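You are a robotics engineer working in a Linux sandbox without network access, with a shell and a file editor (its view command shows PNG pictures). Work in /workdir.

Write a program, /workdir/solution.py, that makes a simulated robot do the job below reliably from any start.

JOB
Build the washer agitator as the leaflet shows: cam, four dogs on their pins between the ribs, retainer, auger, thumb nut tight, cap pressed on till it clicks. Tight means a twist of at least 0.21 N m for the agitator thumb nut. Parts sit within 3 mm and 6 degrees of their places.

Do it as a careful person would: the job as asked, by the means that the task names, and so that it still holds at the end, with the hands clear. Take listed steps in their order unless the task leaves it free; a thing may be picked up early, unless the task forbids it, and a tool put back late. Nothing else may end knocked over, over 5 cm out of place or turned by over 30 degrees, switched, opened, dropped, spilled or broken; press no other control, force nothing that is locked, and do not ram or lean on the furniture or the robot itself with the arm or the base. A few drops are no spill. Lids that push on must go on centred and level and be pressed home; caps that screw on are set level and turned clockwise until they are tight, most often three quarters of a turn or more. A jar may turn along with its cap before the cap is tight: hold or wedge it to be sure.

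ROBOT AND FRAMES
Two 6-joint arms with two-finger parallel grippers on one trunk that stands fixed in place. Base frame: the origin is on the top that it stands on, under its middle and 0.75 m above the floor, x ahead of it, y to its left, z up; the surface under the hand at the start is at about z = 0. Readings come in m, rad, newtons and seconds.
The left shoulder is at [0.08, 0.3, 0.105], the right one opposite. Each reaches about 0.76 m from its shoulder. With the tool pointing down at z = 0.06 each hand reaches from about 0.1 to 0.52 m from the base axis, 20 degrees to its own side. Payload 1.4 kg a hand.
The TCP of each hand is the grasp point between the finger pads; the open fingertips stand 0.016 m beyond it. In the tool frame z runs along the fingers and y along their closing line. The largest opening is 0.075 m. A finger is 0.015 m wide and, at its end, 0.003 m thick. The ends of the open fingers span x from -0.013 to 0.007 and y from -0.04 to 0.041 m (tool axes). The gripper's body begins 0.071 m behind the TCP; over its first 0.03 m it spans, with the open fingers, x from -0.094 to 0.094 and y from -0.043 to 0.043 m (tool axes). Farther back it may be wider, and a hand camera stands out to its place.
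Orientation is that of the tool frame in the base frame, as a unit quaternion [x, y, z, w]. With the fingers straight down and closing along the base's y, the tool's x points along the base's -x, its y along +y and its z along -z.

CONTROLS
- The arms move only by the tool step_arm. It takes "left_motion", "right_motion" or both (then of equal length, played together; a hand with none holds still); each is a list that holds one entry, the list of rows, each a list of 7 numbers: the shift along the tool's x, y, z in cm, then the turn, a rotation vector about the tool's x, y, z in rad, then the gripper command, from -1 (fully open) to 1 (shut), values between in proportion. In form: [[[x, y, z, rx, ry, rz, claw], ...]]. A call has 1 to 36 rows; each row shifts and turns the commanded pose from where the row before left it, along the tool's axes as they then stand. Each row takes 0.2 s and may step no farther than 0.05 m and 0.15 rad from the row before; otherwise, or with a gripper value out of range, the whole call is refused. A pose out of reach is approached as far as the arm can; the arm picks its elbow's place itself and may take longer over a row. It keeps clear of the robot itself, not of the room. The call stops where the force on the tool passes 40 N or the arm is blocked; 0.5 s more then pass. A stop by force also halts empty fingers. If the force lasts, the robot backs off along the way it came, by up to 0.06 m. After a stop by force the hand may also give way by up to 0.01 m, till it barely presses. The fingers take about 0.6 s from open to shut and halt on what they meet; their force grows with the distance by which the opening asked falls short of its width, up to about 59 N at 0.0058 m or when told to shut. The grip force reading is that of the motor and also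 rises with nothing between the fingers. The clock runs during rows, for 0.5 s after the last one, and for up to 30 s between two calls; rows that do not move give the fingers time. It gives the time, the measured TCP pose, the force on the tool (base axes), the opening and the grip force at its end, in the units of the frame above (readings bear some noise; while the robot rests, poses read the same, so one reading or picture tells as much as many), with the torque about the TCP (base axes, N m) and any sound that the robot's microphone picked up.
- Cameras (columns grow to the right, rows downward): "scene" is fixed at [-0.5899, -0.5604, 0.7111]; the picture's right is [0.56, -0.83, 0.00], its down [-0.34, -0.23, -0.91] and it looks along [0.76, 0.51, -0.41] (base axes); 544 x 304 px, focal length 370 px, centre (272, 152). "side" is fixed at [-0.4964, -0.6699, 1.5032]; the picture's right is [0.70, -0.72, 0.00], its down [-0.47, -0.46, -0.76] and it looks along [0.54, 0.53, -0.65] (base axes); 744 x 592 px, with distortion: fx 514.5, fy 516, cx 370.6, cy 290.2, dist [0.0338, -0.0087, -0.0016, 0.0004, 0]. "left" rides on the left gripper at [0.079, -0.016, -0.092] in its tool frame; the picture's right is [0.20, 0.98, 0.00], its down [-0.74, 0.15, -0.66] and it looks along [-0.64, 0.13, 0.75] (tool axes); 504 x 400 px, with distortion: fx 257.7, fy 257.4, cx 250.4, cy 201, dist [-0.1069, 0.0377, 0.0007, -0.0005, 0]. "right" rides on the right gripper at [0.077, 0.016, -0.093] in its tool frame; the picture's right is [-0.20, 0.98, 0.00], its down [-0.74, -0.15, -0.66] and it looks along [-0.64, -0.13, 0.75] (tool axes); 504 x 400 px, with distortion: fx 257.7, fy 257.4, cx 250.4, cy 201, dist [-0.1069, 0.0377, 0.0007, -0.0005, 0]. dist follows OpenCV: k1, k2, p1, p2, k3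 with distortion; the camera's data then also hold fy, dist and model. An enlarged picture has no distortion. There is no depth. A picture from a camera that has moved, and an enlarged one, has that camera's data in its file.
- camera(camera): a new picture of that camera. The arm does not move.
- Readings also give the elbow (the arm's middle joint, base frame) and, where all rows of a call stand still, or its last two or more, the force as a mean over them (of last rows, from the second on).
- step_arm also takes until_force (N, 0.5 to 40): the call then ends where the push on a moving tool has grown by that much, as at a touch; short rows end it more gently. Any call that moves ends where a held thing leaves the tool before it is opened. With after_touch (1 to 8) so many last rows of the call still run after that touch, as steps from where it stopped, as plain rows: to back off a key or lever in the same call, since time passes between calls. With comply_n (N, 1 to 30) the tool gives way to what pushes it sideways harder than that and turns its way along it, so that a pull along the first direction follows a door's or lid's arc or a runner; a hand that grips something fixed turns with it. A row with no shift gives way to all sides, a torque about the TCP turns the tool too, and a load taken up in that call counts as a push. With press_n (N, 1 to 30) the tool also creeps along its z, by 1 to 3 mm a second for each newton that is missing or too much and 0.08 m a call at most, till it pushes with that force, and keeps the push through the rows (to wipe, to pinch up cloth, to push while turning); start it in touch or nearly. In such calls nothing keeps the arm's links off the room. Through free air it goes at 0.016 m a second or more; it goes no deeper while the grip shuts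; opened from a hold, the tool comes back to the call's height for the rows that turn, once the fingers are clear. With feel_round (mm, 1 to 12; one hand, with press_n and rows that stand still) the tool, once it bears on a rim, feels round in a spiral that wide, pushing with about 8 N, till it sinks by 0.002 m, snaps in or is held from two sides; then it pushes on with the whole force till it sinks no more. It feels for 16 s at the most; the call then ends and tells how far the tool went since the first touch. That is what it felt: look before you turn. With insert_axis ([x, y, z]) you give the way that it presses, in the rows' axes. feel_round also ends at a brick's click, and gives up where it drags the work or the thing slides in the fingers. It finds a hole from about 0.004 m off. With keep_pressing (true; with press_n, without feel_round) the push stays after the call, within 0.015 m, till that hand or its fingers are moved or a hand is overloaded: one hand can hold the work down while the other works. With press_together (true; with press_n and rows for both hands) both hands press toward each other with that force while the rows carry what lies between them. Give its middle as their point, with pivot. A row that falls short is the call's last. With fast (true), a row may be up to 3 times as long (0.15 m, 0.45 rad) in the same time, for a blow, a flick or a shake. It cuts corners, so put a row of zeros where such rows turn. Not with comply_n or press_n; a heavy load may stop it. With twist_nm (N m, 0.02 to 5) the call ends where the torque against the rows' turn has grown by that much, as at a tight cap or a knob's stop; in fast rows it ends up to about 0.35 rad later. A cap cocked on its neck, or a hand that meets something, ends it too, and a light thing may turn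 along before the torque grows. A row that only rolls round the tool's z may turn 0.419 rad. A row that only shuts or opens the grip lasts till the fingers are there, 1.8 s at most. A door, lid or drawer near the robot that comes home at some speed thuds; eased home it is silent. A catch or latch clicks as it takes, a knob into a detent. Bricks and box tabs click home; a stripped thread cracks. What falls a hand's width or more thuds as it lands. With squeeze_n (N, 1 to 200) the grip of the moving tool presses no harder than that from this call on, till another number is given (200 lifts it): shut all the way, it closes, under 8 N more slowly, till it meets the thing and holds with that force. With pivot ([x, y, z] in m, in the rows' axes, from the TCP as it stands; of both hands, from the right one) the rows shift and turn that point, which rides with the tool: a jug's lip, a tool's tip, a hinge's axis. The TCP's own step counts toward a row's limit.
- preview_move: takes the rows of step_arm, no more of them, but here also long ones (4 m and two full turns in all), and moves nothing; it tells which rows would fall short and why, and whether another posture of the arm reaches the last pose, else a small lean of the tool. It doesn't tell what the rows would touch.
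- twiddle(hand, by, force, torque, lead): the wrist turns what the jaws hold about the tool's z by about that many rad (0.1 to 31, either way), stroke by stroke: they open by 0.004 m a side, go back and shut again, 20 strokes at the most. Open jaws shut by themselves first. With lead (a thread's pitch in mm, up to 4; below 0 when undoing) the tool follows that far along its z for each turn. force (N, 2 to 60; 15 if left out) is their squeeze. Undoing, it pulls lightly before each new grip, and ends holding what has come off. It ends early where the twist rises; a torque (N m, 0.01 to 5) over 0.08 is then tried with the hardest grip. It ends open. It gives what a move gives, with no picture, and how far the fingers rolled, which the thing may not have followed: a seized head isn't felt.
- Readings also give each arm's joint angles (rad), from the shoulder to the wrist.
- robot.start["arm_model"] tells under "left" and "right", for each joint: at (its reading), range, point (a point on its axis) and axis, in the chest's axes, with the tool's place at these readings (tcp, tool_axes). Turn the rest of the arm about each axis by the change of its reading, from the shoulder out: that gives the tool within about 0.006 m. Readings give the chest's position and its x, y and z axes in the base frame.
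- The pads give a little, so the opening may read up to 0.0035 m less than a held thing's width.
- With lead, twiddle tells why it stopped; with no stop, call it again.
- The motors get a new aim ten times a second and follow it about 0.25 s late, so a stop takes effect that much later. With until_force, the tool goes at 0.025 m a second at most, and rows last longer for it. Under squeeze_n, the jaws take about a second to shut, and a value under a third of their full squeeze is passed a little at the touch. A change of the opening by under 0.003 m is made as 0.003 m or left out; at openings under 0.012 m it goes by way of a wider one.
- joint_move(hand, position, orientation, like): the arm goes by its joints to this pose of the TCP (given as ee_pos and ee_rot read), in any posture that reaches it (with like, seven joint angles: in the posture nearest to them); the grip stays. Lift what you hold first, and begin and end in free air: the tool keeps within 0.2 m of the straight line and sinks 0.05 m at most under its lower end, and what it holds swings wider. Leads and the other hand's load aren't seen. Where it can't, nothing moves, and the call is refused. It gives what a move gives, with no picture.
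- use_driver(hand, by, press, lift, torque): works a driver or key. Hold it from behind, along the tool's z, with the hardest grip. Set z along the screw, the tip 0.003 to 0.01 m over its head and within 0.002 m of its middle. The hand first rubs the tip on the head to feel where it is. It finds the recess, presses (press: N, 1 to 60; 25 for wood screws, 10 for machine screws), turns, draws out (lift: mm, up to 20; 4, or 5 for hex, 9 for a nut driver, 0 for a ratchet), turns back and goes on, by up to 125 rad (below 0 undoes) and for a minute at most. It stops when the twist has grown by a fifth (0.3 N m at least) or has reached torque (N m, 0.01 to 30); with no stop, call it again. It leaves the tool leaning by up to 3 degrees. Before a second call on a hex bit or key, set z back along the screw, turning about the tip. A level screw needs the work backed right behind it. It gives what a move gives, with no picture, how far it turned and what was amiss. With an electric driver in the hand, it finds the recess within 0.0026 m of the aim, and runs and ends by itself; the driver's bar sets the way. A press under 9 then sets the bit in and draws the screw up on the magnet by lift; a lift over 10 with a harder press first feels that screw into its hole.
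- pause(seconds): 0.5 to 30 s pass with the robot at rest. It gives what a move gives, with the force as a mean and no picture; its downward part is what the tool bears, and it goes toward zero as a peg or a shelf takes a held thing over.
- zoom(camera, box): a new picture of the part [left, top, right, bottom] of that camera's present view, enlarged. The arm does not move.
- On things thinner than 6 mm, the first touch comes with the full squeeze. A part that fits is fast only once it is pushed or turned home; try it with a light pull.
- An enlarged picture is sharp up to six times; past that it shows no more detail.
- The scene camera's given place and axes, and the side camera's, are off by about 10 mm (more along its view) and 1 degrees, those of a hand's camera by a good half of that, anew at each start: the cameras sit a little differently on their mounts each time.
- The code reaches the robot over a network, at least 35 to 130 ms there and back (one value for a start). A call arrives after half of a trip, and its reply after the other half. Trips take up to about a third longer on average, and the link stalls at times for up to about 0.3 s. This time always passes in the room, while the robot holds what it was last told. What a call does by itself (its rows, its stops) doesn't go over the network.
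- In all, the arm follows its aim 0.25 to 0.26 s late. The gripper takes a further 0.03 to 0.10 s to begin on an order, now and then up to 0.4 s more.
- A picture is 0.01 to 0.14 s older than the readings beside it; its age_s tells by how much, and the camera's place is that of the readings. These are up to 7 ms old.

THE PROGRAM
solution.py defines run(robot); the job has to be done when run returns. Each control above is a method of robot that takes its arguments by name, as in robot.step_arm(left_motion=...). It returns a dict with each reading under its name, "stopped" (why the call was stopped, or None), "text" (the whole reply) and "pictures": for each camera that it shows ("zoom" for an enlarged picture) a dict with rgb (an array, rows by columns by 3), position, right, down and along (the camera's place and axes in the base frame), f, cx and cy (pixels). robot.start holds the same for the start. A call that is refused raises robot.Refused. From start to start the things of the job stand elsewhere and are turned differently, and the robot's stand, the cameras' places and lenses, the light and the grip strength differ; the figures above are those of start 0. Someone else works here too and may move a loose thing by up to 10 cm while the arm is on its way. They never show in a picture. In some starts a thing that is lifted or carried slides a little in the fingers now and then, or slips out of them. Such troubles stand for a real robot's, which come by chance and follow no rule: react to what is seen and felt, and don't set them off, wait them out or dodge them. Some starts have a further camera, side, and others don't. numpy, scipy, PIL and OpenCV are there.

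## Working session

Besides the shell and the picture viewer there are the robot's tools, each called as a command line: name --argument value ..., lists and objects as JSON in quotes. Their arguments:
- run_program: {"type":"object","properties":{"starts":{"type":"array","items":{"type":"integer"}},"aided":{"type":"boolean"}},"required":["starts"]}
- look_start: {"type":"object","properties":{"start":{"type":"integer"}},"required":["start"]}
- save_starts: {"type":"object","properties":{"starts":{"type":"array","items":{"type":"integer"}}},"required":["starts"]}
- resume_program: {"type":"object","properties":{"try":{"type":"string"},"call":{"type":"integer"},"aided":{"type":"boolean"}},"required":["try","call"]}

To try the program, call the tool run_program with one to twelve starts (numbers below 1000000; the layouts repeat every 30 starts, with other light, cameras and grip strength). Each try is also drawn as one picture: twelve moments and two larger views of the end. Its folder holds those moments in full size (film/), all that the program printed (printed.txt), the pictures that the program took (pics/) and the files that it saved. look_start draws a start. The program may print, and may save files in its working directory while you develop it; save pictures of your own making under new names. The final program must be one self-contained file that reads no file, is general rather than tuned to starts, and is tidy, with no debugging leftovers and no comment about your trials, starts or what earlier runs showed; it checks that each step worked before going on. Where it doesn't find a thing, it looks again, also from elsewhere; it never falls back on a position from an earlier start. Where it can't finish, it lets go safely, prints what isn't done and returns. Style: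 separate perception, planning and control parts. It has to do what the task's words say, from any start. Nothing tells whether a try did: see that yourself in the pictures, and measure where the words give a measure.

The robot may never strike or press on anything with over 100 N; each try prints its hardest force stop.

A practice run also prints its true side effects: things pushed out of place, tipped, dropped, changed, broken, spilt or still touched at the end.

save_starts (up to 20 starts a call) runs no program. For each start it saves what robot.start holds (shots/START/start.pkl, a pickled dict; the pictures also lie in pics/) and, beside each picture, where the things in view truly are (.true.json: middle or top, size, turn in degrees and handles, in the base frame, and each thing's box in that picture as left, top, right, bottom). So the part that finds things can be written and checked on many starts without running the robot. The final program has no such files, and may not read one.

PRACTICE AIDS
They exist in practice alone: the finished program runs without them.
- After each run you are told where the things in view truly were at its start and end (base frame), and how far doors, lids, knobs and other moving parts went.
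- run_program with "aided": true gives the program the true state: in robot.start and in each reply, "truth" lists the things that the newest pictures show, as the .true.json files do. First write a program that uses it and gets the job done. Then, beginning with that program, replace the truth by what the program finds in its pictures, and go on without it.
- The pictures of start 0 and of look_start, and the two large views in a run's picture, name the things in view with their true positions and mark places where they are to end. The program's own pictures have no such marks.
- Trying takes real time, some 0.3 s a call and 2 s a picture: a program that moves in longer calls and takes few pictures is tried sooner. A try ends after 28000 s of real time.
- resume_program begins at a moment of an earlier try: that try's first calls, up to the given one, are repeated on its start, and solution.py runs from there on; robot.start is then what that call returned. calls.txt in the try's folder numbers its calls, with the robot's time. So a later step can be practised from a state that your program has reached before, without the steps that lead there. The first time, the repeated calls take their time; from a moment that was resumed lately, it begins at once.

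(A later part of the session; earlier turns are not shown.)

```bash
cd /workdir; cat dev/hooks.py; cat dev/build.sh; head -c 5000 runs/041_start125/log.txt
```

```text
"""dev-only instrumentation: logs fits, saves overlays and state"""
import sys,pickle,time,os,traceback,builtins,io
import main
from main import *
np.set_printoptions(suppress=True,linewidth=200,precision=1)
N=[0];CALLS=[0];TRUTH=[];JOB=[None]
_out=[None]
def log(*a):
    if _out[0] is None:_out[0]=open('log.txt','a',buffering=1)
    builtins.print(*a,file=_out[0])
def say(*a):log('!! c%d'%CALLS[0],*a);builtins.print('c%d'%CALLS[0],*a)
main.print=say
def all_kinds():return [k for k in vars(main).values() if isinstance(k,Kind)]+list(getattr(main,'POSTURES',[]))
def name_of(shape):
    for k in all_kinds():
        if shape[0] is k.shape[0]:return k.name
    return 'fingers'
class Pk(pickle.Pickler):
    def persistent_id(s,o):
        if isinstance(o,Kind):return ('kind',o.name)
        if isinstance(o,list) and o and isinstance(o[0],Lathe):
            for k in all_kinds():
                if o is k.shape:return ('shape',k.name)
        if JOB[0] is not None and o is JOB[0].link.robot:return ('robot','')
class Un(pickle.Unpickler):
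    robot=None
    def persistent_load(s,p):
        if p[0]=='robot':return s.robot
        k={k.name:k for k in all_kinds()}[p[1]];return k if p[0]=='kind' else k.shape
def slim(view):
    v=copy.copy(view);v.rgb=cv2.imencode('.webp',(view.rgb*255).round().clip(0,255).astype(np.uint8),[cv2.IMWRITE_WEBP_QUALITY,101])[1];v.lab=None
    for key in('edge_field','colours'):v.__dict__.pop(key,None)
    return v
def fat(v):
    v.rgb=cv2.imdecode(v.rgb,1).astype(np.float32)/255;v.lab=cv2.cvtColor(v.rgb,cv2.COLOR_RGB2Lab);return v
def overlay(view,items):
    im=(np.clip(view.rgb,0,1)*255).astype(np.uint8).copy()
    for shape,pose,col in items:
        P,_=view.outline(shape,pose,6)
        for u in view.pixels(apply(pose,P)):cv2.circle(im,tuple(np.round(u*16).astype(int)),12,col,-1,cv2.LINE_AA,4)
    return im
def ps(T):return '(%.1f %.1f %.1f y%.1f t%.1f)'%(*T[:3,3]*1e3,yaw_of(T)/DEG,tilt_of(T)/DEG)
def keep(view,n,items,text,data):
    N[0]+=1;os.makedirs('fits',exist_ok=True);im=overlay(view,items)
    cv2.putText(im,'%d %s'%(N[0],text),(4,390),0,.6,(255,0,255),2);cv2.imwrite('fits/%03d.jpg'%N[0],im[...,::-1])
    with open('fits/%03d.pkl'%N[0],'wb') as f:Pk(f).dump((slim(view),n,*data))
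_track=main.track
def track_(view,shape,expected,*a,**k):
    t=time.process_time();f=_track(view,shape,expected,*a,**k);n=name_of(shape);d=offset(f.pose,expected);t=time.process_time()-t
    keep(view,n,[(shape,f.pose,(255,0,0))],'%s %.2f'%(n,f.score),(expected,a,k,f))
    log('  #%d c%d %s %s %.2f'%(N[0],CALLS[0],sys._getframe(1).f_code.co_name,n,f.score),ps(f.pose),'d',d[:3]*1e3,d[3:]/DEG,'%.1fs'%t)
    return f
main.track=track=track_
_detect=main.detect
def detect_(view,kind,*a,**k):
    t=time.process_time();fs=_detect(view,kind,*a,**k);t=time.process_time()-t
    keep(view,kind.name,[(kind.shape,f.pose,(255,0,0)) for f in fs],'detect '+kind.name,(None,a,k,fs))
    log('  #%d c%d detect %s'%(N[0],CALLS[0],kind.name),*['%.2f %s'%(f.score,ps(f.pose)) for f in fs],'%.1fs'%t);return fs
main.detect=detect=detect_
_anyhow=main.fit_anyhow
def anyhow_(view,kind,place):
    t=time.process_time();f=_anyhow(view,kind,place);t=time.process_time()-t
    keep(view,kind.name,[(kind.shape,f.pose,(255,0,0))],'any %s %.2f'%(kind.name,f.score),(place,(),{},f))
    log('  #%d c%d anyhow %s %.2f'%(N[0],CALLS[0],kind.name,f.score),ps(f.pose),'mid',apply(f.pose,kind.middle)*1e3,'from',place*1e3,'%.1fs'%t);return f
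main.fit_anyhow=anyhow_
def skin(k):return k.skin
def extent(k):return k.middle,k.radius
class OldFit(tuple):
    def __new__(c,*a):return main.Fit(*a) if len(a)==4 else main.Fit(a[0],a[1],0,a[2])
Un.find_class=lambda s,m,n:OldFit if n=='Fit' else pickle.Unpickler.find_class(s,m,n)
def load_fit(run,i):
    v,n,expected,a,k,f=Un(open('%s/fits/%03d.pkl'%(run,i),'rb')).load()
    return fat(v),{k.name:k for k in all_kinds()}.get(n),expected,a,k,f
_call=Link.call
def call_(self,control,**k):
    CALLS[0]+=1
    if CALLS[0]>1900:raise SystemExit('too many calls')
    r=_call(self,control,**k)
    if r.get('stopped'):log('  c%d STOP'%CALLS[0],r['stopped'])
    if r.get('heard'):log('  c%d HEARD'%CALLS[0],r['heard'])
    for line in r.get('text','').split('\n'):
        if control=='step_arm' and not line.startswith(('left','right','time_s','chest','truth','stops so far','heard','stopped','head pan')):log('  c%d TEXT'%CALLS[0],line[:300])
    if r.get('truth'):
        TRUTH[:]=r['truth']
        with open('truth.txt','a') as f:builtins.print('c%d'%CALLS[0],truths(),file=f)
    return r
def truths(near=None):
    return '; '.join('%s %s y%s t%s'%(t['name'].replace('agitator ',''),(np.array(t['centre'])*1e3).round().astype(int),t.get('yaw'),t.get('tilt')) for t in TRUTH
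        if ('agitator' in t['name'] or 'retainer' in t['name']) and 'leaflet' not in t['name'] and (near is None or norm(np.array(t['centre'][:2])-near[:2])<.06))
Link.call=call_
def after(cls,name,fn):
    old=getattr(cls,name)
    def new(self,*a,**k):
        c=CALLS[0];r=old(self,*a,**k)
        try:s=fn(self,r,*a,**k)
        except Exception as e:s=('LOGERR',repr(e))
        if s:log('   c%d-%d %s'%(c+1,CALLS[0],name),*s)
        return r
    setattr(cls,name,new)
lag=lambda a:offset(a.read_pose,a.aim)
after(Arm,'drive',lambda a,r,path,*x:(norm(lag(a)[:3])>.009 or norm(lag(a)[3:])>.04) and('SHORT',a.hand,lag(a)*1e3,a.joints/DEG,path[-1]/DEG))
after(Arm,'shut',lambda a,r,*x:('%.1f mm %.0f N'%(a.opening*1e3,a.reading('gripper_force')),))
after(Arm,'settle',lambda a,r,goal,point=np.zeros(3),within=.0007:within<.0011 and(a.miss(goal,point)*1e3,'lag',lag(a)[:3]*1e3))
after(Arm,'lower',lambda a,r,goal,point,**k:(a.miss(goal,point)*1e3,'lag',lag(a)[:3]*1e3,'F',a.reading('force')))
after(Arm,'wiggle',lambda a,r,radius:(radius*1e3,ps(a.tool),'F',a.reading('force')))
after(Arm,'swing',lambda a,r,c,angle,*x,**k:angle<0 and('%.0f'%(angle/DEG),r,ps(a.tool),'F',a.reading('force'),'T',a.reading('torque')*100,'op %.1f'%(a.opening*1e3)))
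after(Arm,'push_down',lambda a,r,f:(f,ps(a.tool),'F',a.reading('force')))
after(Worker,'calibrate',lambda w,r,*x:(w.arm.model.errors[:6]/DEG,w.arm.model.errors[6:9]*1e3,w.arm.model.errors[9:12]/DEG,w.arm.model.errors[12:]*1e3))
after(Worker,'check_seat',lambda w,r,part,guide,seat:(offset(part.pose,levelled(guide.pose)@seat)*(1e3,1e3,1e3,1/DEG,1/DEG,1/DEG),truths(part.pose[:3,3])))
after(Worker,'start_thread',lambda w,r,*a:(ps(w.arm.tool),w.arm.reading('force')))
after(Worker,'shift_base',lambda w,r,base,step:(step*1e3,ps(base.pose)))
after(Arm,'twist',lambda a,r:('%.2f'%r,))
after(Worker,'take',lambda w,r,t,*x:(w.arm.hand,t.kind.name,ps(t.pose)))
def save(job,tag):
    d=dict(vars(job));d['steps']=len(job.steps)
    if d.get('middle_view'):d['middle_view']=slim(d['middle_view'])
    r=job.link.readings;job.link.readings={k:v for k,v in r.items() if k not in('pictures','truth')}
    with open('state_%s.pkl'%tag,'wb') as f:Pk(f).dump((d,CALLS[0],N[0]))
    job.link.readings=r
def restore(robot,path):
    u=Un(open(path,'rb'));u.robot=robot;d,CALLS[0],N[0]=u.load()
    job=Job.__new__(Job);W,A,L=main.Worker,main.Arm,main.Link;main.Worker=main.Arm=main.Link=lambda *a:None
    try:job.__init__(robot)
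    finally:main.Worker,main.Arm,main.Link=W,A,L
    d['steps']=job.steps[-d['steps']:]
    if d.get('middle_view'):fat(d['middle_view'])
    vars(job).update(d);job.setbacks=0;vars(job.scene).setdefault('snags',[])
    for w in(job.left,job.right):w.arm.model.limits[1,0]=SHOULDER_LEAN;w.arm.model.limits[2]=ELBOW_RANGE
    for w in(job.left,job.right):w.arm.model.errors=np.r_[w.arm.model.errors,0][:13]
    job.workers=[job.left,job.right];JOB[0]=job;return job
def offline(path):return restore(None,path)
_attempt=Job.attempt
def attempt_(job,name,step):
    JOB[0]=job;log('== c%d %s t=%.0f cpu=%.0f wall=%s rss=%d'%(CALLS[0],name,job.link.readings['time_s'],time.process_time(),time.strftime('%H:%M:%S'),__import__('resource').getrusage(0).ru_maxrss/1024));save(job,'c%d'%CALLS[0]);return _attempt(job,name,step)
Job.attempt=attempt_
_recover=Worker.recover
def recover_(w):
    save(JOB[0],'r%d'%CALLS[0]);log('== c%d recover'%CALLS[0],w.arm.hand,'opening %.1f'%(w.arm.opening*1e3));return _recover(w)
Worker.recover=recover_
cat /workdir/src/*.py > /workdir/dev/main.py
  #101 c441 sight retainer 0.79 (297.7 148.8 10.4 y57.7 t0.8) d [4.1 5.5 2.8] [ 0.8 -0.   0. ] 0.3s
   c442-442 drive SHORT right [ 3.2  2.   8.3 16.1 -7.8 -1.1] [62.4 45.9 55.2 58.5 88.7  5.7] [62.6 46.2 56.4 58.  88.7  5.8]
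     step [-1.4 -0.9 -3.6 -8.   3.8  0.6] true [ -1.8  -2.2  -7.6 -13.1   6.7   0.9] read [-1.8 -2.2 -7.7] lag [-2.8 -0.7 -4.2] q [62.4 46.  56.5 57.8 88.7  5.7]
     step [-0.3  0.7  0.5  1.2 -0.4  0.6] true [-0.1 -0.1  0.   0.   0.   0. ] read [-0.1 -0.1  0. ] lag [-0.7  1.7  1.1] q [62.5 46.1 59.9 54.6 88.7  5.8]
     step [-0.3  0.8  0.5  1.2 -0.4  0.6] true [0.1 1.1 1.1 2.  0.6 1.1] read [0.1 1.1 1.1] lag [-1.   1.4  0.5] q [62.6 46.2 59.6 54.7 88.7  5.8]
   c445-446 settle [-0.4 -0.1 -0.5  0.5 -1.4  0.2] lag [ 1.  -1.4 -0.5]
   c447-447 shut 30.6 mm 24 N
  #102 c449 sight_load retainer 0.79 (2.2 0.1 24.0 y180.0 t163.6) d [0.  0.1 0.5] [ 0.   0.1 -0. ] 0.3s
   c439-449 take right retainer (297.7 148.8 10.4 y57.7 t0.8)
```

```bash
cd /workdir/tmp/kin; (timeout 550 python3 /workdir/dev/kin.py base 7 0 3 6 9 12 15 18 21 24 27 > k1.txt 2>&1 &) ; timeout 550 python3 /workdir/dev/kin.py part 8 1 4 7 10 13 16 19 22 25 28 > k2.txt 2>&1; sleep 15; wc -l k1.txt k2.txt; grep -E "Trying|Not done|UNREACH|Error|Traceback" k1.txt k2.txt | cut -c1-200 | head -40; tail -5 k1.txt | cut -c1-200
```

```text
   9 k1.txt
  10 k2.txt
  19 total
k1.txt:9 29s room -0.01 ['Trying to fit dog 1: the dog cannot be brought to its place as it is held.<fit/fetch/put_down/best_goal>', 'Trying to fit dog 3: the dog cannot be brought to its place as it 
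k1.txt:12 35s room -0.01 ['base@2 (258.4 -29.6 0.0 y105.9 t0.0)', 'Trying to fit dog 2: the dog cannot be brought to its place as it is held.<fit_dog/fit/fetch/put_down/best_goal>']
12 35s room -0.01 ['base@2 (258.4 -29.6 0.0 y105.9 t0.0)', 'Trying to fit dog 2: the dog cannot be brought to its place as it is held.<fit_dog/fit/fetch/put_down/best_goal>']
15 21s room -0.01 ['base@7 (242.5 -66.0 0.0 y-116.3 t0.0)']
18 30s room -0.01 ['base@10 (229.7 -142.2 0.0 y-113.4 t0.0)']
21 25s room -0.00 ['base@7 (355.0 -19.5 0.0 y-81.2 t0.0)']
24 20s room -0.01 ['base@1 (200.2 -107.8 0.0 y-149.4 t0.0)']
```

```bash
cd /workdir; cat src/70_skills.py
```

```text
# ======================================================================================
# Skills of one arm
# ======================================================================================

BOARD = 8 * MM  # the height of the parts boards' floors
ROUGH = np.r_[[15 * MM] * 3, [4 * DEG] * 2, 10 * DEG]  # doubts about poses: before the arm is calibrated,
STANDING = np.r_[5 * MM, 5 * MM, 3 * MM, 0.6 * DEG, 0.6 * DEG, 10 * DEG]  # of a thing that stands upright,
LEANING = np.r_[[5 * MM] * 3, [4 * DEG] * 3]  # of one that does not,
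HELD = np.r_[3 * MM, 1 * MM, 3 * MM, 2 * DEG, 5 * DEG, 5 * DEG]  # and of one in the fingers, in the tool's axes
SQUEEZE = 25  # N
LIGHT_SQUEEZE = 7  # the fingers shut slowly with this, and jolt nothing
FIRM_SQUEEZE = 50
FIRST_HEADING = 20 * DEG  # of the hand that sets the nut on
SNUG = 0.15  # N m of twist that end a stroke
TIGHT = 0.3  # N m of twist beyond what the idle joints read


class Worker:
    """Looks for things, takes them, turns them and fits them together with one arm."""

    def __init__(self, arm, scene):
        self.arm, self.scene = arm, scene
        self.planner = Planner(arm.model, arm.mount)
        self.side = 1 if arm.hand == "left" else -1
        self.vacated = np.zeros(3)  # the last place on the table that a thing was taken from

    # ---- getting about

    def obstacles(self, *spared):
        anywhere = [(0, 0, 1, 0, thing.kind.height + BOARD / 2) for thing in self.scene.sought]
        return np.vstack([cylinders(self.scene.things(*spared)), *self.scene.snags, *anywhere])

    def body(self):
        return self.planner.body(self.arm.opening, self.arm.load)

    def facing(self, point, heading=0.0):
        """A level frame at a point, turned by heading from the way that the arm reaches for it."""
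        return frame(point, (self.arm.model.azimuth(point) + heading) * UP)

    def travel(self, goal):
        path = self.planner.route(self.arm.joints, goal, self.body(), self.obstacles())
        self.arm.drive(path, 0.12 if self.arm.load else 0.18)

    def rise(self, least=HOVER):
        """Goes straight up by least, and on till the hand is clear of everything or can go no higher."""
        heights = np.arange(0, 0.16, 0.005)
        poses = np.array([raised(self.arm.tool, height) for height in heights])
        reached = max(1, np.sum(np.minimum.accumulate(self.arm.model.solve(poses)[1]) > -0.01))
        clear = (heights > least - MM) & (clearance(poses, self.body(), self.obstacles()) > 10 * MM)
        self.arm.glide(poses[np.r_[clear[:reached - 1], True].argmax()])

    def park(self):
        goal = hand_frame((0.27, 0.36 * self.side, 0.2), 0, 14 * DEG)
        if norm(self.arm.miss(goal, np.zeros(3))[:3]) > 15 * MM:
            self.travel(goal)

    def go_to_any(self, poses):
        """Goes to the first of a few poses to which there is a way; tells whether there was one."""
        for pose in poses[:4]:
            try:
                path = self.planner.route(self.arm.joints, pose, self.body(), self.obstacles())
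            except Setback:
                continue
            self.arm.drive(path, 0.18)
            return True
        return False

    def go_to_see(self, point, distances):
        return self.go_to_any(self.planner.viewpoints(point, distances, self.body(), self.obstacles()))

    # ---- looking

    def close_up(self, thing, border=8 * MM):
        return self.arm.look(thing.middle, thing.kind.radius + border)

    def sight(self, thing, spread=STANDING, reach=8 * MM):
        """Measures a thing anew where it is thought to be; gives the fit, or None if it is not there."""
        view = self.close_up(thing, reach).behind(self.scene.things(thing) + ([self.held()] if self.arm.load else []))
        sway = 40 if thing.kind is CAM else 8 if thing.kind.period else 0
        turns = [angle * DEG * thing.pose[:3, 2] for angle in range(-sway, sway + 1, 8)]
        fit = track(view, thing.kind.shape, resting(thing.pose), LEANING if leans(thing.pose) else spread, reach, turns)
        if fit.score < GOOD_FIT:
            return None
        self.scene.correct(thing, fit.pose)
        return fit

    def sight_anyhow(self, thing):
        """Measures a thing anew that may lie any way up; gives the fit, or None if it is not there."""
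        view = self.close_up(thing, 8 * MM + 0.4 * thing.kind.radius).behind(self.scene.things(thing))
        fit = fit_anyhow(view, thing.kind, thing.middle)
        if fit.score < GOOD_FIT:
            return None
        thing.move_to(fit.pose)
        return fit

    def confirm(self, thing, reach=8 * MM, anyhow=False):
        """Measures a thing anew that has to be there."""
        if not (self.sight_anyhow(thing) if anyhow else self.sight(thing, reach=reach)):
            if thing in self.scene.standing:
                self.scene.lose(thing)
            raise Setback(f"the {thing.kind.name} is not where it was")

    def is_new(self, thing):
        """Whether a thing stands apart from all known ones."""
        known = cylinders(self.scene.things())
        return np.all(norm(known[:, :2] - thing.middle[:2]) > known[:, 2] + 4 * MM)

    def search(self, wanted, spread=STANDING, floors=(0, BOARD), anyhow=False):
        """Looks the table over, each time from where most of the likely places show, till these things are found."""
        radius, height = np.max([thing.kind.patch for thing in wanted], 0) * MM
        marks = np.vstack([ring(0.8 * radius + 12 * MM, 0, 4), height * UP])
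        poses, preview = self.planner.outlooks(self.body(), self.obstacles()), self.arm.preview()
        if not len(poses):
            return
        shown = np.array([preview.seen_from(inverse(pose)).overlooks(PLACES, marks) for pose in poses])
        joints, unseen = self.arm.model.solve(poses)[0], np.ones(len(PLACES))
        for _ in range(8):
            likely = sum((1 + (norm(PLACES[:, :2] - thing.pose[:2, 3]) / 0.1) ** 2) ** -2 for thing in wanted)
            effort = norm((joints - self.arm.joints) * JOINT_SWEEP)
            if not wanted or not self.go_to_any(poses[np.argsort(-(shown @ (likely * unseen)) / (6 + effort))]):
                return
            view = self.arm.look()
            for kind in sorted({thing.kind for thing in wanted}, key=KINDS.index):
                fallen = anyhow and kind.upset
                found = self.find_fallen(view, kind) if fallen else self.find_upright(view, kind, spread, floors)
                for thing, seen in zip([thing for thing in wanted if thing.kind is kind], found):
                    self.scene.find(thing, seen.pose)
            wanted = [thing for thing in wanted if thing in self.scene.sought]
            unseen[view.overlooks(PLACES, marks)] *= 0.5
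            unseen[view.behind(self.scene.things()).overlooks(PLACES, marks)] *= 0.2

    def find_upright(self, view, kind, spread, floors):
        """Yields the upright things of a kind that a view shows, but for known ones."""
        for fit in detect(view.behind(self.scene.things()), kind, floors, spread):
            seen = Thing(kind, fit.pose)
            if self.is_new(seen) and self.sight(seen, spread):
                yield seen

    def find_fallen(self, view, kind):
        """Yields the likeliest thing of a kind that a view shows, but for known ones, however it lies."""
        def in_line(thing, others):
            eye = view.camera[:3, 3]
            return any(norm(np.cross(other.middle - eye, unit(thing.middle - eye))) < kind.radius for other in others)

        known, tried, found = [thing for thing in self.scene.things() if thing.kind is kind], [], []
        for pose in likely_places(view, kind, (0, BOARD, 3 * BOARD), 0.1):
            seen = Thing(kind, pose)
            if len(tried) < 3 and not in_line(seen, known + tried):
                tried.append(Thing(kind, pose))
                fit = self.sight_anyhow(seen)
                if fit and fit.score > SURE_FIT and not in_line(seen, known):
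                    found.append((fit.score, seen))
        if found:
            yield max(found, key=lambda find: find[0])[1]

    def calibrate(self, kind, floor):
        """Learns the errors of the joints from views of one thing in very different postures, the near ones last."""
        arm, scene, postures, tolerance = self.arm, self.scene, [], 6
        thing, = [thing for thing in scene.sought + scene.standing if thing.kind is kind]
        landmark = Thing(kind, thing.pose)
        for _ in range(24):
            if thing in scene.sought:
                self.search([thing], ROUGH, floor + np.arange(-20, 21, 8) * MM)
                if thing in scene.sought:
                    raise Setback(f"the {kind.name} was not found")
                landmark = Thing(kind, thing.pose)
            elif len(postures) == 7:
                return
            elif postures:
                distances = kind.radius + np.array((0.22, 0.18, 0.14, 0.1, 0.06))[:2 + len(postures)]
                poses = self.planner.viewpoints(thing.middle, distances, self.body(), self.obstacles())
                joints = arm.model.solve(poses)[0]
                novelty = norm((joints[:, None] - np.array(postures)) * (2, 1, 1, 2, 2, 0.7)).min(1)
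                self.go_to_any(poses[np.argsort(-novelty)])
            fit = self.sight(thing, ROUGH, 25 * MM if len(postures) < 3 else 12 * MM)
            if fit is None:
                scene.lose(thing)
                continue
            postures.append(arm.joints)
            axes = np.kron(np.eye(2), arm.tool[:3, :3])
            landmark.pose = frame((*fit.pose[:2, 3], floor), yaw_of(fit.pose) * UP)
            misfit = arm.model.learn(arm.joints, arm.read_pose, inverse(arm.tool) @ fit.pose,
                                     axes.T @ fit.information @ axes, landmark)
            thing.move_to(landmark.pose)
            if misfit > tolerance:  # the views contradict each other, as when the thing is moved between them
                arm.model.sightings, postures, tolerance = [], [], 1.5 * tolerance
        raise Setback(f"the {arm.hand} arm could not be calibrated")

    # ---- taking and putting down

    def held(self):
        """The thing in the fingers, as it is posed in the room."""
        return Thing(self.arm.load.kind, self.arm.tool @ self.arm.load.pose)

    def sight_load(self):
        """Measures anew how the load sits in the fingers; tells whether it was seen there."""
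        load = self.arm.load
        view = self.close_up(self.held()).behind(self.scene.things()).seen_from(self.arm.tool)
        for reach, sway in ((6, 8), (14, 32)):
            turns = [(0, angle * DEG, 0) for angle in range(-sway, sway + 1, 8)]
            fit = track(view, load.kind.shape, load.pose, HELD * reach / 6, reach * MM, turns)
            if fit.score > GOOD_FIT:
                load.pose = fit.pose
                return True
        return False

    def confirm_load(self):
        if not self.sight_load():
            raise Setback(f"the {self.arm.load.kind.name} is not in the fingers as it should be")

    def descend(self, goal):
        """Lowers the open fingers round a thing."""
        over = frame(15 * MM * unit(UP - goal[2, 1] * goal[:3, 1])) @ goal
        self.arm.glide(over)
        self.arm.settle(over, within=1.5 * MM)
        self.arm.glide(goal)

    def close_on(self, goal, width, squeeze=SQUEEZE):
        """Settles at a pose and shuts the fingers on a thing of this width."""
        arm = self.arm
        arm.settle(goal, within=1 * MM)
        if arm.miss(goal, np.zeros(3))[2] < -4 * MM:
            tips = apply(arm.tool, FINGERTIPS + np.outer((-1, 1), (0, arm.opening / 2, 0)))
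            self.scene.snags += [(x, y, 4 * MM, 0, z) for x, y, z in tips]
            raise Setback("the fingertips are held up")
        self.scene.snags.clear()
        arm.shut(squeeze)
        if not width - 4 * MM < arm.opening < width + 2 * MM:
            raise Setback(f"the fingers stand {arm.opening / MM:.0f} mm apart, not {width / MM:.0f} mm")

    def ease(self, thing, options, goals, lift, spared=None):
        """How well a thing can be taken with one of these grasps and be had at one of the goals."""
        return self.planner.transfer(thing, options, goals, lift, self.obstacles(spared or thing))[0]

    def take(self, thing, options, goals, lift):
        """Picks a thing up in such a way that it can be had at one of the goals and lift over it."""
        arm = self.arm
        for _ in range(3):
            _, grasp, turn = self.planner.transfer(thing, options, goals, lift, self.obstacles(thing))
            if grasp is None:
                self.scene.snags.clear()
                raise Setback(f"no grasp suits the {thing.kind.name}")
            planned = thing.pose = thing.pose @ turn
            arm.open(grasp.width + GAPE)
            self.travel(raised(resting(planned) @ grasp.tool, HOVER))
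            self.confirm(thing, reach=18 * MM)
            tool = resting(thing.pose) @ grasp.tool
            if apart(thing.pose, planned) < 13 * MM and arm.model.solve(tool[None])[1].min() > 0:
                break
        self.descend(tool)
        self.close_on(tool, grasp.width)
        self.scene.standing.remove(thing)
        if thing.pose[2, 3] < 2 * BOARD and not leans(thing.pose):
            self.vacated = thing.pose[:3, 3]
        arm.load = Thing(thing.kind, inverse(arm.tool) @ thing.pose)
        arm.load.pose[1, 3] = inverse(grasp.tool)[1, 3]
        self.rise()
        self.confirm_load()

    def goal_merits(self, goals, lift):
        """How well poses for the load suit the hand. The margins of the plan may be used up by now."""
        tools, body = goals @ inverse(self.arm.load.pose), self.planner.body(self.arm.opening + RELEASE)
        return self.planner.merit(tools, body, self.obstacles(), lift, least=-1 * MM, least_room=0)

    def best_goal(self, goals, lift):
        """The index of the pose for the load that suits the hand best."""
        merit = self.goal_merits(goals, lift)
        if merit.max() == -np.inf:
            raise Setback(f"the {self.arm.load.kind.name} cannot be brought to its place as it is held")
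        return merit.argmax()

    def release(self):
        """Takes the load as standing where it is; gives it."""
        thing, self.arm.load = self.held(), None
        self.scene.standing.append(thing)
        return thing

    def let_go(self):
        self.arm.relax()
        self.arm.open(self.arm.opening + RELEASE)
        self.rise()

    def put_down(self, goals):
        arm = self.arm
        goal = goals[self.best_goal(goals, HOVER)]
        self.travel(raised(goal, HOVER) @ inverse(arm.load.pose))
        self.sight_load()
        tool = goal @ inverse(arm.load.pose)
        arm.glide(raised(tool, 8 * MM))
        arm.settle(raised(tool, 8 * MM), arm.load.pose[:3, 3], 2 * MM)
        arm.lower(tool, arm.load.pose[:3, 3])
        thing = self.release()
        self.let_go()
        self.confirm(thing, anyhow=leans(goal))
        return thing

    def recover(self):
        """Gets the hand into free air, keeping only what it had lifted."""
        arm = self.arm
        arm.relax()
        if arm.load:
            arm.shut(SQUEEZE)
            if arm.opening < 5 * MM:
                self.scene.lose(self.release())
        if not arm.load:
            arm.open(max(arm.opening + RELEASE, 30 * MM) if arm.claw == 1 else arm.opening)
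        self.rise(HOVER if arm.tool[2, 3] < 0.05 else 0)

    # ---- assembling

    def thread_on(self, guide, seats, fitting):
        """Lowers the load onto one of these seats, given in the guide's frame; gives that seat."""
        arm = self.arm
        seat = seats[self.best_goal(levelled(guide.pose) @ seats, fitting.clear)]

        def tool_at(height):
            mouth = levelled(guide.pose @ raised(seat, fitting.mouth))
            return raised(mouth, height - fitting.mouth) @ inverse(arm.load.pose)

        def hover(height, within):
            if abs(arm.miss(tool_at(height), arm.load.pose[:3, 3])[2]) > 3 * MM:
                arm.glide(tool_at(height))
            arm.settle(tool_at(height), arm.load.pose[:3, 3], within)

        self.travel(tool_at(fitting.clear))
        self.confirm_load()
        self.best_goal(levelled(guide.pose) @ seat[None], fitting.clear)
        hover(fitting.clear, 1.5 * MM)
        for height in [*fitting.looks, *[fitting.looks[-1]] * 2]:
            hover(height, 1.5 * MM)
            if height != fitting.clear:
                self.confirm_load()
            self.confirm(guide, reach=12 * MM)
            if height == fitting.looks[-1]:
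                hover(fitting.mouth + 3 * MM, 0.7 * MM)
                if arm.insert(tool_at(0), arm.load.pose[:3, 3]) < SEATED:
                    return seat
                arm.relax()
        raise Setback(f"the {arm.load.kind.name} does not go down onto its seat")

    def check_seat(self, part, guide, seat):
        """Makes sure by sight, from a second place if need be, that a part lies in its seat."""
        if self.seen_seated(part, guide, seat):
            return
        if self.go_to_see(part.middle, part.kind.radius + np.array((0.14, 0.17, 0.2))):
            if self.seen_seated(part, guide, seat):
                return
        self.confirm(part)
        raise Setback(f"the {part.kind.name} does not lie in its seat")

    def seen_seated(self, part, guide, seat):
        fit = self.sight(part)
        if fit is None or not self.sight(guide):
            return False
        miss = offset(fit.pose, levelled(guide.pose) @ seat)
        aside = norm(np.cross(miss[:3], unit(fit.pose[:3, 3] - (self.arm.tool @ self.arm.mount)[:3, 3])))
        return aside < 3.2 * MM and norm(miss[:3]) < 6 * MM and (part.kind is not DOG or abs(miss[5]) < 4.5 * DEG)

    def widest_arc(self, centre, options):
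        """The grasp with which the hand can turn farthest about a point, and its headings at that arc's ends."""
        def end(grasp, side):
            headings = side * np.arange(0, 81, 5) * DEG
            tools = np.array([self.facing(centre, heading) @ grasp.tool for heading in headings])
            _, room = self.arm.model.solve(tools)
            return headings[max(0, np.sum(np.minimum.accumulate(room) > 2 * JOINT_ROOM) - 1)]

        def merit(arc):
            grasp, first, last = arc
            _, (room,) = self.arm.model.solve(raised(self.facing(centre) @ grasp.tool, HOVER)[None])
            return room > 0, first - last

        return max(((grasp, end(grasp, 1), end(grasp, -1)) for grasp in options), key=merit)

    def grip_to_turn(self, thing, grasp, heading, squeeze):
        """Grips a round thing on the shaft; the fingers may be round it already."""
        def tool_at(heading):
            return self.facing(thing.pose[:3, 3], heading) @ grasp.tool

        if norm(self.arm.miss(tool_at(heading), np.zeros(3))[:3]) > 15 * MM:
            self.arm.open(grasp.width + GAPE)
            self.travel(raised(tool_at(0), 25 * MM))
            self.confirm(thing)
            self.descend(tool_at(0))
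            self.arm.swing(thing.pose[:3, 3], heading)
        self.confirm(thing)
        self.close_on(tool_at(heading), grasp.width, squeeze)

    def turn_cam(self, cam, angle):
        grasp, first, last = self.widest_arc(cam.pose[:3, 3], HUB_GRASPS)
        angle = np.clip(angle, last - first, first - last)
        self.grip_to_turn(cam, grasp, (first + last - angle) / 2, LIGHT_SQUEEZE)
        self.arm.swing(cam.pose[:3, 3], angle)
        cam.move_to(cam.pose @ spin(angle))
        self.let_go()
        self.confirm(cam)

    def shift_base(self, base, step):
        """Lifts the base by its shaft and sets it down a step away; the arm sags by half of the lift."""
        arm, lift = self.arm, 32 * MM * UP
        self.grip_to_turn(base, self.widest_arc(base.pose[:3, 3], BASE.grasps)[0], 0, FIRM_SQUEEZE)
        start = arm.tool
        shifts = np.vstack([np.linspace(0 * UP, lift, 8), np.linspace(lift, lift + step, 16),
                            np.linspace(lift + step, step, 10)])
        arm.follow([frame(shift) @ arm.aim for shift in shifts])
        base.move_to(frame(offset(arm.tool, start)[:3] * (1, 1, 0)) @ base.pose)
        self.let_go()
        self.confirm(base, reach=20 * MM)

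    def start_thread(self, auger, seats):
        """Sets the nut on the shaft and gives it a first turn, till a light pull shows that the thread has taken."""
        arm, load = self.arm, self.arm.load
        arm.shut(FIRM_SQUEEZE)
        for _ in range(4):
            self.thread_on(auger, seats, FITTINGS[NUT])
            nut = self.release()
            _, _, last = self.widest_arc(nut.pose[:3, 3], [Grasp(inverse(load.pose), arm.opening)])
            arm.swing(nut.pose[:3, 3], last - FIRST_HEADING, 3 * MM)
            arm.relax()
            height = arm.tool[2, 3]
            arm.shift_aim(np.r_[8 * MM * UP, 0, 0, 0])
            if arm.tool[2, 3] < height + 4.5 * MM:
                return nut
            self.scene.standing.remove(nut)
            arm.load = load
        raise Setback("the nut's thread does not take")

    def tighten(self, centre, idle):
        """Creeps on till the twist, less what the idle joints read, shows the nut to be tight."""
        twists = [0.0]
        for _ in range(20):
            self.arm.swing(centre, -2 * DEG)
            twists.append(self.arm.twist() - idle)
            if np.mean(twists[-2:]) > TIGHT:
                return True
        return False

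    def screw_home(self, nut):
        """Turns the nut clockwise, stroke by stroke, till it is tight."""
        arm, idle = self.arm, [0.1]
        grasp, first, last = self.widest_arc(nut.pose[:3, 3], NUT.grasps)
        for _ in range(50):
            self.grip_to_turn(nut, grasp, first, FIRM_SQUEEZE)
            centre, start = nut.pose[:3, 3], arm.tool
            snug = arm.swing(centre, last - first, 1.5 * MM, twist_nm=SNUG)
            if not snug:
                idle.append(arm.reading("torque")[2])
            elif self.tighten(centre, np.percentile(idle, 70)):
                self.let_go()
                return
            arm.open(grasp.width + RELEASE)
            arm.relax()
            arm.swing(centre, offset(start, arm.tool)[5] % (2 * np.pi))
        raise Setback("the nut does not get tight")

    def press_home(self, cap):
        """Pushes on the middle of the cap with the shut fingertips, harder and harder, till it clicks."""
        arm = self.arm

        def over(height):
            return self.facing(cap.pose[:3, 3] + (CAP.height + height) * UP)

        _, room = arm.model.solve(over(15 * MM) @ POKES)
        poke = POKES[np.minimum(room, 2 * JOINT_ROOM).argmax()]
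        arm.shut(SQUEEZE)
        self.travel(over(12 * MM) @ poke)
        self.confirm(cap)
        arm.settle(over(6 * MM) @ poke, FINGERTIPS, 1 * MM)
        arm.lower(over(0) @ poke, FINGERTIPS)
        for force in (10, 14, 18, 22, 26, 30, 30):
            arm.push_down(force)
            if self.has_clicked():
                break
        arm.relax()
        arm.glide(over(15 * MM) @ poke)
        if not self.has_clicked():
            raise Setback("the cap has not clicked")

    def has_clicked(self):
        return "snap" in self.arm.link.sounds or "click" in self.arm.link.sounds
```

```bash
cd /workdir; cat src/80_job.py
```

```text
# ======================================================================================
# The job
# ======================================================================================

TABLE = ((0, 360), (0, 0.2), (0.6, 2))  # its colour
MIDDLE = np.array((0.23, 0.05, 0))  # of the table, between the arms
ATTEMPTS = 8
REST_TILTS = np.array((0, 20, 30, 90, 102, 112, 180)) * DEG  # from which a part that is let go comes to lie on a face


class Job:
    def __init__(self, robot):
        self.link, self.scene = Link(robot), Scene()
        self.left, self.right = self.workers = [Worker(Arm(self.link, hand), self.scene) for hand in ("left", "right")]
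        self.busy = self.right  # the other arm is parked
        self.middle_view = None
        self.setbacks = 0  # in the present step
        self.steps = [("find the base", self.prepare_right),
                      ("find the parts", self.prepare_left),
                      ("fit the cam", lambda: self.fit(CAM)),
                      *((f"fit dog {number + 1}", self.fit_dog) for number in range(DOG.count)),
                      ("fit the retainer", lambda: self.fit(RETAINER)),
                      ("fit the auger", lambda: self.fit(AUGER)),
                      ("start the thumb nut", self.start_nut),
                      ("tighten the thumb nut", self.tighten_nut),
                      ("set the cap on", self.set_cap_on),
                      ("press the cap home", self.press_cap),
                      ("take the hands away", self.clear_hands)]

    def run(self):
        while self.steps and self.attempt(*self.steps[0]):
            del self.steps[0]
        if self.steps:
            self.withdraw()
            print("Not done:", "; ".join(name for name, _ in self.steps))
        else:
            print("The agitator is built.")

    def attempt(self, name, step):
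        for self.setbacks in range(ATTEMPTS):
            try:
                if self.setbacks:
                    self.busy.recover()
                if self.middle_view:
                    self.take_stock(doubt_base=self.setbacks > 0)
                    self.empty_hands()
                    self.place_base()
                step()
                return True
            except (Setback, ValueError) as setback:  # the latter when a search for the best has nothing to choose from
                print(f"Trying to {name}: {setback}.")
        return False

    def withdraw(self):
        for action in (self.busy.recover, self.empty_hands, self.clear_hands):
            try:
                action()
            except (Setback, ValueError) as setback:
                print(f"Withdrawing: {setback}.")

    def use(self, worker):
        if worker is not self.busy:
            self.busy.park()
            self.busy = worker
        return worker

    def clear_hands(self):
        self.busy.park()

    # ---- knowing where things are

    def prepare_right(self):
        for worker in (self.right, self.left):
            shoulder = worker.arm.model.points[0]
            place = shoulder + 0.24 * unit((worker.arm.tool[:3, 3] - shoulder) * (1, 1, 0))
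            worker.arm.glide(hand_frame((*place[:2], 0.205), worker.arm.model.azimuth(place), 16 * DEG), 0.12)
        self.right.calibrate(BASE, 0)
        self.right.search([thing for thing in self.scene.sought if thing.pose[1, 3] < 0])

    def prepare_left(self):
        self.use(self.left).calibrate(CAM, BOARD)
        self.take_stock()
        if not self.use(self.left).go_to_see(MIDDLE, (0.3, 0.34, 0.38)):
            raise Setback("the middle of the table cannot be seen")
        self.middle_view = self.left.arm.look()

    def take_stock(self, doubt_base=False):
        """Finds what is sought, first with the nearer arm and then with either."""
        for base in self.scene.loose(BASE) if doubt_base else ():
            if self.use(self.right).go_to_see(base.pose[:3, 3] + 0.05 * UP, (0.24, 0.28, 0.32)):
                if not self.right.sight(base, reach=20 * MM):
                    self.scene.lose(base)
                    self.right.rise(0)
        for either in (False, True):
            for worker in self.workers:
                wanted = [thing for thing in self.scene.sought if either or thing.pose[1, 3] * worker.side > 0]
                if wanted:
                    self.use(worker).search(wanted, anyhow=bool(self.middle_view))
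        if self.scene.sought:
            raise Setback(f"the {self.scene.sought[0].kind.name} is nowhere to be seen")

    # ---- getting a part into the right hand

    def room_at(self, spots, part):
        """How far a part would stay from all else at these places."""
        others = cylinders(self.scene.things(*part.with_riders()))
        gaps = norm(spots[:, None, :2] - others[:, :2]) - others[:, 2]
        return gaps.min(1) - norm(part.kind.skin[:, :2]).max()

    def free_spots(self, part):
        """Bare places for a part, well apart: those in easy reach of both hands first, others after setbacks."""
        spots = grid(np.arange(0.15, 0.37, 0.01), np.arange(-0.04, 0.17, 0.01), (0,))
        spots = spots[self.room_at(spots, part) > 5 * MM]
        merit = 3 * np.minimum(self.room_at(spots, part), 0.06)
        merit -= np.maximum(*(norm(spots[:, :2] - worker.arm.model.points[0, :2]) for worker in self.workers))
        for radius in (15, 30, 45, 55):
            merit += 2 * self.middle_view.share_of_colour(TABLE, spots[:, None] + ring(radius * MM, 0, 24))
        chosen = []
        for spot in spots[np.argsort(-merit)[:np.sum(merit > merit.max() - 0.4)]]:
            if all(norm(spot - other) > 25 * MM for other in chosen):
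                chosen.append(spot)
        return list(np.roll(chosen[:8], -(self.setbacks // 2), 0))

    def relays(self, part, goals, lift):
        """Ways to move a part, the best first: a worker, its grasps, and poses that suit the right hand."""
        kind, places = part.kind, []
        for options in (kind.grasps, kind.spare_grasps):
            for number, spot in enumerate(self.free_spots(part)):
                poses = frame(spot) @ ANY_TURN
                if number == len(places):
                    ease = np.array([self.right.ease(Thing(kind, pose), kind.grasps, goals, lift, part)
                                     for pose in (poses if kind is DOG else poses[:1])])
                    places.append(poses[np.resize(ease > ease.max() - 0.25, len(poses))])
                if len(places[number]):
                    yield from ((worker, options, places[number]) for worker in self.workers)
        for spot in self.free_spots(part):
            if norm(spot[:2] - part.pose[:2, 3]) > 20 * MM:
                for worker in self.workers:
                    yield worker, kind.grasps + kind.spare_grasps, frame(spot) @ ANY_TURN

    def rightings(self, part):
        """Ways to set down a part that has fallen over: so tilted that it rocks onto its foot, else onto its side."""
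        if part.kind.tipping_grasps and tilt_of(part.pose) > 45 * DEG:
            spots = self.free_spots(part) + [part.ground] * int(part.ground[2] < 1.5 * BOARD)
            for tilt, spot in itertools.product(REST_TILTS[:-1], spots):
                poses = (frame(spot) @ rests(part.kind, tilt))[self.tippable(part, spot) if tilt > 45 * DEG else ...]
                if len(poses):
                    yield from ((worker, part.kind.tipping_grasps, poses) for worker in self.workers)

    def tippable(self, part, spot):
        """Which of the ways to lie on its side at a spot let a hand stand a part up."""
        lying, rocking = (frame(spot) @ rests(part.kind, tilt * DEG) for tilt in (90, 30))
        good = np.zeros(len(lying), bool)
        for worker, grasp in itertools.product(self.workers, part.kind.tipping_grasps):
            hand = worker.planner.body(grasp.width + GAPE), worker.obstacles(part)
            if worker.planner.merit(rocking @ grasp.tool, *hand, HOVER).max() > -np.inf:
                good |= worker.planner.merit(lying @ grasp.tool, *hand, HOVER) > 1.8
        return good

    def fetch(self, kind, goals, lift):
        """The right hand takes a part; if it cannot as the part lies, that is first set down on a better spot."""
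        part = min(self.scene.loose(kind), key=lambda thing: apart(thing.pose, goals[0]))
        for _ in range(4):
            if part.pose[1, 3] < 0.17 and self.right.ease(part, kind.grasps, goals, lift) > -np.inf:
                break
            for worker, options, poses in itertools.chain(self.rightings(part), self.relays(part, goals, lift)):
                if worker.ease(part, options, poses, HOVER) > -np.inf:
                    self.use(worker).take(part, options, poses, HOVER)
                    part = worker.put_down(poses)
                    break
        self.use(self.right).take(part, kind.grasps, goals, lift)

    def empty_hands(self):
        """Sets down what a hand still holds, where it came from or else on a free spot."""
        for worker in [worker for worker in self.workers if worker.arm.load]:
            load = worker.arm.load
            spots = np.array([worker.vacated, *self.free_spots(load)])
            for tilt, spot in itertools.product(REST_TILTS, spots[self.room_at(spots, load) > -5 * MM]):
                poses = frame(spot) @ rests(load.kind, tilt)
                if worker.goal_merits(poses, HOVER).max() > -np.inf:
                    self.use(worker).put_down(poses)
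                    break
            else:
                raise Setback(f"there is no place for the {load.kind.name}")

    def place_base(self):
        """Moves the base a little if it stands too near the right shoulder, or too far back, to be built on."""
        def slack(spots):
            return np.minimum(norm(spots[..., :2] - self.right.arm.model.points[1, :2]) - 0.2, 0.385 - spots[..., 0])

        base, = self.scene.loose(BASE)
        place = base.pose[:3, 3]
        if slack(place) < (-8 * MM if base.riders else 0) and not self.scene.fitted(AUGER):
            spots = place + grid(*[np.arange(-0.12, 0.12, 0.005)] * 2, (0,))
            room = np.minimum(self.room_at(spots, base), self.room_at((spots + place) / 2, base))
            spots = spots[(slack(spots) > 0.02) & (room > 0)]
            if len(spots):
                spot = min(spots, key=lambda spot: 2 * norm(spot - place) + norm(spot - MIDDLE))
                self.use(self.right).shift_base(base, spot - place)

    # ---- the steps

    def fit(self, kind, seats=None):
        fitting = FITTINGS[kind]
        (guide,), seats = self.scene.fitted(fitting.guide), fitting.seats if seats is None else seats
        self.fetch(kind, levelled(guide.pose) @ seats, fitting.clear)
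        seat = self.right.thread_on(guide, seats, fitting)
        part = self.right.release()
        self.right.let_go()
        self.right.check_seat(part, guide, seat)
        self.scene.join(part, guide)
        part.move_to(frame((levelled(guide.pose) @ seat)[:3, 3], yaw_of(part.pose) * UP))

    def fit_dog(self):
        """Fits a dog to a free pin, first turning the cam if none of those suits the hand."""
        (cam,), planner = self.scene.fitted(CAM), self.right.planner
        free = np.array([seat for seat in DOG_SEATS
                         if all(apart(cam.pose @ seat, dog.pose) > 15 * MM for dog in cam.riders)])
        obstacles = self.right.obstacles(*cam.with_riders(), *self.scene.loose(DOG))

        def merit(angle):
            goals = levelled(cam.pose) @ spin(angle) @ free
            return max(planner.merit(goals @ grasp.tool, planner.body(grasp.width + RELEASE), obstacles,
                                     FITTINGS[DOG].clear).max() for grasp in DOG.grasps) - 0.4 * (angle != 0)

        for _ in range(3):
            angle = max(np.arange(-90, 91, 15) * DEG, key=merit)
            if angle:
                self.use(self.right).turn_cam(cam, angle)
            if merit(0) > -np.inf:
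                return self.fit(DOG, free)
        raise Setback("no free pin can be brought within reach")

    def start_nut(self):
        auger, = self.scene.fitted(AUGER)
        yaw = yaw_of(self.right.facing(auger.pose[:3, 3], FIRST_HEADING)) - yaw_of(auger.pose)
        seats = FITTINGS[NUT].seats[:1] @ spin(yaw)
        self.fetch(NUT, levelled(auger.pose) @ seats, FITTINGS[NUT].clear)
        self.scene.join(self.right.start_thread(auger, seats), auger)
        self.right.let_go()

    def tighten_nut(self):
        (auger,), (nut,) = self.scene.fitted(AUGER), self.scene.fitted(NUT)
        self.use(self.right).screw_home(nut)
        self.right.check_seat(nut, auger, frame(NUT_SEAT * UP))

    def set_cap_on(self):
        self.link.sounds = ""
        self.fit(CAP)

    def press_cap(self):
        (auger,), (cap,) = self.scene.fitted(AUGER), self.scene.fitted(CAP)
        self.use(self.right).press_home(cap)
        self.right.check_seat(cap, auger, FITTINGS[CAP].seats[0])


def run(robot):
    Job(robot).run()
```

```bash
cd /workdir/tmp/kin; sleep 20; cat k1.txt k2.txt | cut -c1-600; cat /workdir/dev/kin.py
```

```text
0 20s room -0.01 ['base@6 (283.4 -42.5 0.0 y124.4 t0.0)']
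3 19s room 0.00 ['shift [10. 30.  0.]', 'base@9 (281.3 -154.5 0.0 y-166.4 t0.0)']
6 20s room -0.00 ['base@8 (148.2 -52.0 0.0 y-71.7 t0.0)']
9 29s room -0.01 ['Trying to fit dog 1: the dog cannot be brought to its place as it is held.<fit/fetch/put_down/best_goal>', 'Trying to fit dog 3: the dog cannot be brought to its place as it is held.<fit/fetch/put_down/best_goal>', 'base@9 (280.4 -112.9 0.0 y109.1 t0.0)']
12 35s room -0.01 ['base@2 (258.4 -29.6 0.0 y105.9 t0.0)', 'Trying to fit dog 2: the dog cannot be brought to its place as it is held.<fit_dog/fit/fetch/put_down/best_goal>']
15 21s room -0.01 ['base@7 (242.5 -66.0 0.0 y-116.3 t0.0)']
18 30s room -0.01 ['base@10 (229.7 -142.2 0.0 y-113.4 t0.0)']
21 25s room -0.00 ['base@7 (355.0 -19.5 0.0 y-81.2 t0.0)']
24 20s room -0.01 ['base@1 (200.2 -107.8 0.0 y-149.4 t0.0)']
27 20s room -0.01 ['base@5 (309.4 -241.2 0.0 y-91.0 t0.0)']
1 22s room -0.00 ['moved dog (447.5 138.2 0.0 y-171.9 t0.0)']
4 29s room -0.01 ['moved cap (295.5 -525.5 8.0 y-64.5 t0.0)']
7 18s room 0.01 ['moved thumb nut (287.0 -473.3 8.0 y-44.6 t0.0)']
10 21s room -0.01 ['moved dog (343.9 55.9 0.0 y-29.7 t0.0)']
13 25s room -0.01 ['moved dog (355.0 154.7 0.0 y-163.0 t0.0)']
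16 19s room -0.01 ['moved cap (259.7 -528.2 8.0 y-16.3 t0.0)']
19 22s room -0.01 ['moved dog (433.5 49.9 0.0 y11.1 t0.0)']
22 20s room 0.00 ['moved dog (245.6 24.6 0.0 y-176.6 t0.0)']
25 21s room -0.00 ['moved thumb nut (373.8 -607.1 0.0 y-100.9 t0.0)']
28 20s room -0.00 ['moved retainer (250.6 186.6 8.0 y62.6 t0.0)']
"""kinematic dry run of the whole job (real planning and routes; perfect arm, noisy fake sight), with things moved"""
import sys;sys.path.insert(0,'/workdir/dev')
import main;from main import *
orig={n:getattr(Arm,n) for n in vars(Arm) if callable(getattr(Arm,n))};origW={n:getattr(Worker,n) for n in vars(Worker) if callable(getattr(Worker,n))};origA=Job.attempt
import hooks,layouts,time,mc,traceback
for n,f in orig.items():setattr(Arm,n,f)
for n,f in origW.items():setattr(Worker,n,f)
Job.attempt=origA
rng=mc.rng;EV=[];S={}
def say(*a):
    e=sys.exc_info()[2];where=''
    if e:where='<'+'/'.join(f.name for f in traceback.extract_tb(e)[2:])+'>'
    t=' '.join(map(str,a))+where
    if 'moved!' not in t and 'is built' not in t:EV.append(t)
main.print=say
def put(a,pose):
    (q,),(room,)=a.model.solve(pose[None]);r=a.link.readings
    if room==-1:EV.append('UNREACHED %s in %s'%(hooks.ps(pose),'/'.join(f.name for f in traceback.extract_stack()[-6:-2])));return
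    S['room']=min(S.get('room',1),room)
    j=np.zeros(7);j[JOINTS]=q;r[a.hand+'_joint angles']=j;r[a.hand+'_ee_pos']=pose[:3,3];r[a.hand+'_ee_rot']=Rotation.from_matrix(pose[:3,:3]).as_quat();a.aim=pose
def follow(a,aims,**o):
    put(a,aims[-1])
    if 'twist_nm' in o:S['strokes']+=1;return S['strokes']>2
    return False
Arm.follow=follow;Arm.relax=lambda a:None;Arm.twist=lambda a:.6
def opening(a,x):a.link.readings[a.hand+'_opening']=min(x,.075)
Arm.open=lambda a,x:(opening(a,x),setattr(a,'claw',0))
Arm.shut=lambda a,s:(opening(a,S.pop('w',a.opening if a.load else 0)),setattr(a,'claw',1))
_close=Worker.close_on
def close_on(w,goal,width,*a):S['w']=width;S['fresh']=True;_close(w,goal,width,*a)
Worker.close_on=close_on
Arm.lower=lambda a,goal,point,leeway=0:(put(a,goal),0)[1]
_shift=Arm.shift_aim
Arm.shift_aim=lambda a,step,*p:None if step[2]==8*MM else _shift(a,step,*p)
Worker.has_clicked=lambda w:True
def sight(w,thing,spread=None,reach=0):
    job=S['job']
    if job.pending and job.pending[0] is thing.kind and job.pending[2](w,thing):
        job.pending=None;mc.place(job,thing);EV.append('moved %s %s'%(thing.kind.name,hooks.ps(thing.pose)))
        if thing.kind is BASE:job.middle_view.base=thing.pose[:2,3]
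        raise Setback('moved!')
    p=nudge(levelled(thing.pose),rng.normal(size=6)*(.0005,.0005,.0001,.008,.008,.005));w.scene.correct(thing,p);return Fit(p,.8,0,0)
Worker.sight=sight;Worker.seen_seated=lambda *a:True
def sight_load(w):
    if S.pop('fresh',0):w.arm.load.pose=frame(rng.normal(size=3)*(.0007,0,.0012),rng.normal(size=3)*(.01,.03,.02))@w.arm.load.pose
    return True
Worker.sight_load=sight_load
_sb=Worker.shift_base
def sb(w,b,step):EV.append('shift %s'%(step*1e3));_sb(w,b,step)
Worker.shift_base=sb
def trial(s,mode):
    job=S['job']=hooks.offline('/workdir/runs/026_start2/state_c53.pkl');T=layouts.truth(s);job.scene.standing[:]=[];job.middle_view=mc.Bare(T);EV.clear();S.update(strokes=0,room=1)
    for w in job.workers:
        w.arm.model.errors=np.zeros(13);put(w.arm,hand_frame((0.27,0.36*w.side,0.2),0,14*DEG))
    for t in T:
        k=mc.NAMES.get(t['name'])
        if k:
            p=frame((*t['centre'][:2],t['foot_top_z'][0]),t['yaw']*DEG*UP)
            job.scene.standing.append(Thing(k,p@frame((-.0066,0,0)) if k is DOG else p))
    job.pending=None
    if mode=='base':
        n=rng.integers(3,13);job.pending=(BASE,0,lambda w,t:True);b,=job.scene.loose(BASE)
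        def mv(step):
            def f():
                if job.pending:job.pending=None;mc.place(job,b);job.middle_view.base=b.pose[:2,3];EV.append('base@%d %s'%(n,hooks.ps(b.pose)));raise Setback('moved!')
                step()
            return f
        i=min(rng.choice([0,0,1,2,3,4,5,6,7,8,9,10]),10);n=i;job.pending=(None,);job.steps[i]=(job.steps[i][0],mv(job.steps[i][1]))
    elif mode=='part':
        any_=rng.integers(2);job.pending=([CAM,DOG,DOG,RETAINER,AUGER,NUT,CAP][rng.integers(7)],0,lambda w,t:t in job.scene.standing and t.pose[2,3]<.02 and(any_ or w is job.right))
    job.run();return EV
if __name__=='__main__':
  for s in (map(int,sys.argv[3:]) if len(sys.argv)>3 else range(30)):
    t=time.time();ev=trial(s,sys.argv[1]);print(s,'%.0fs'%(time.time()-t),'room %.2f'%S['room'],ev,flush=True)
```

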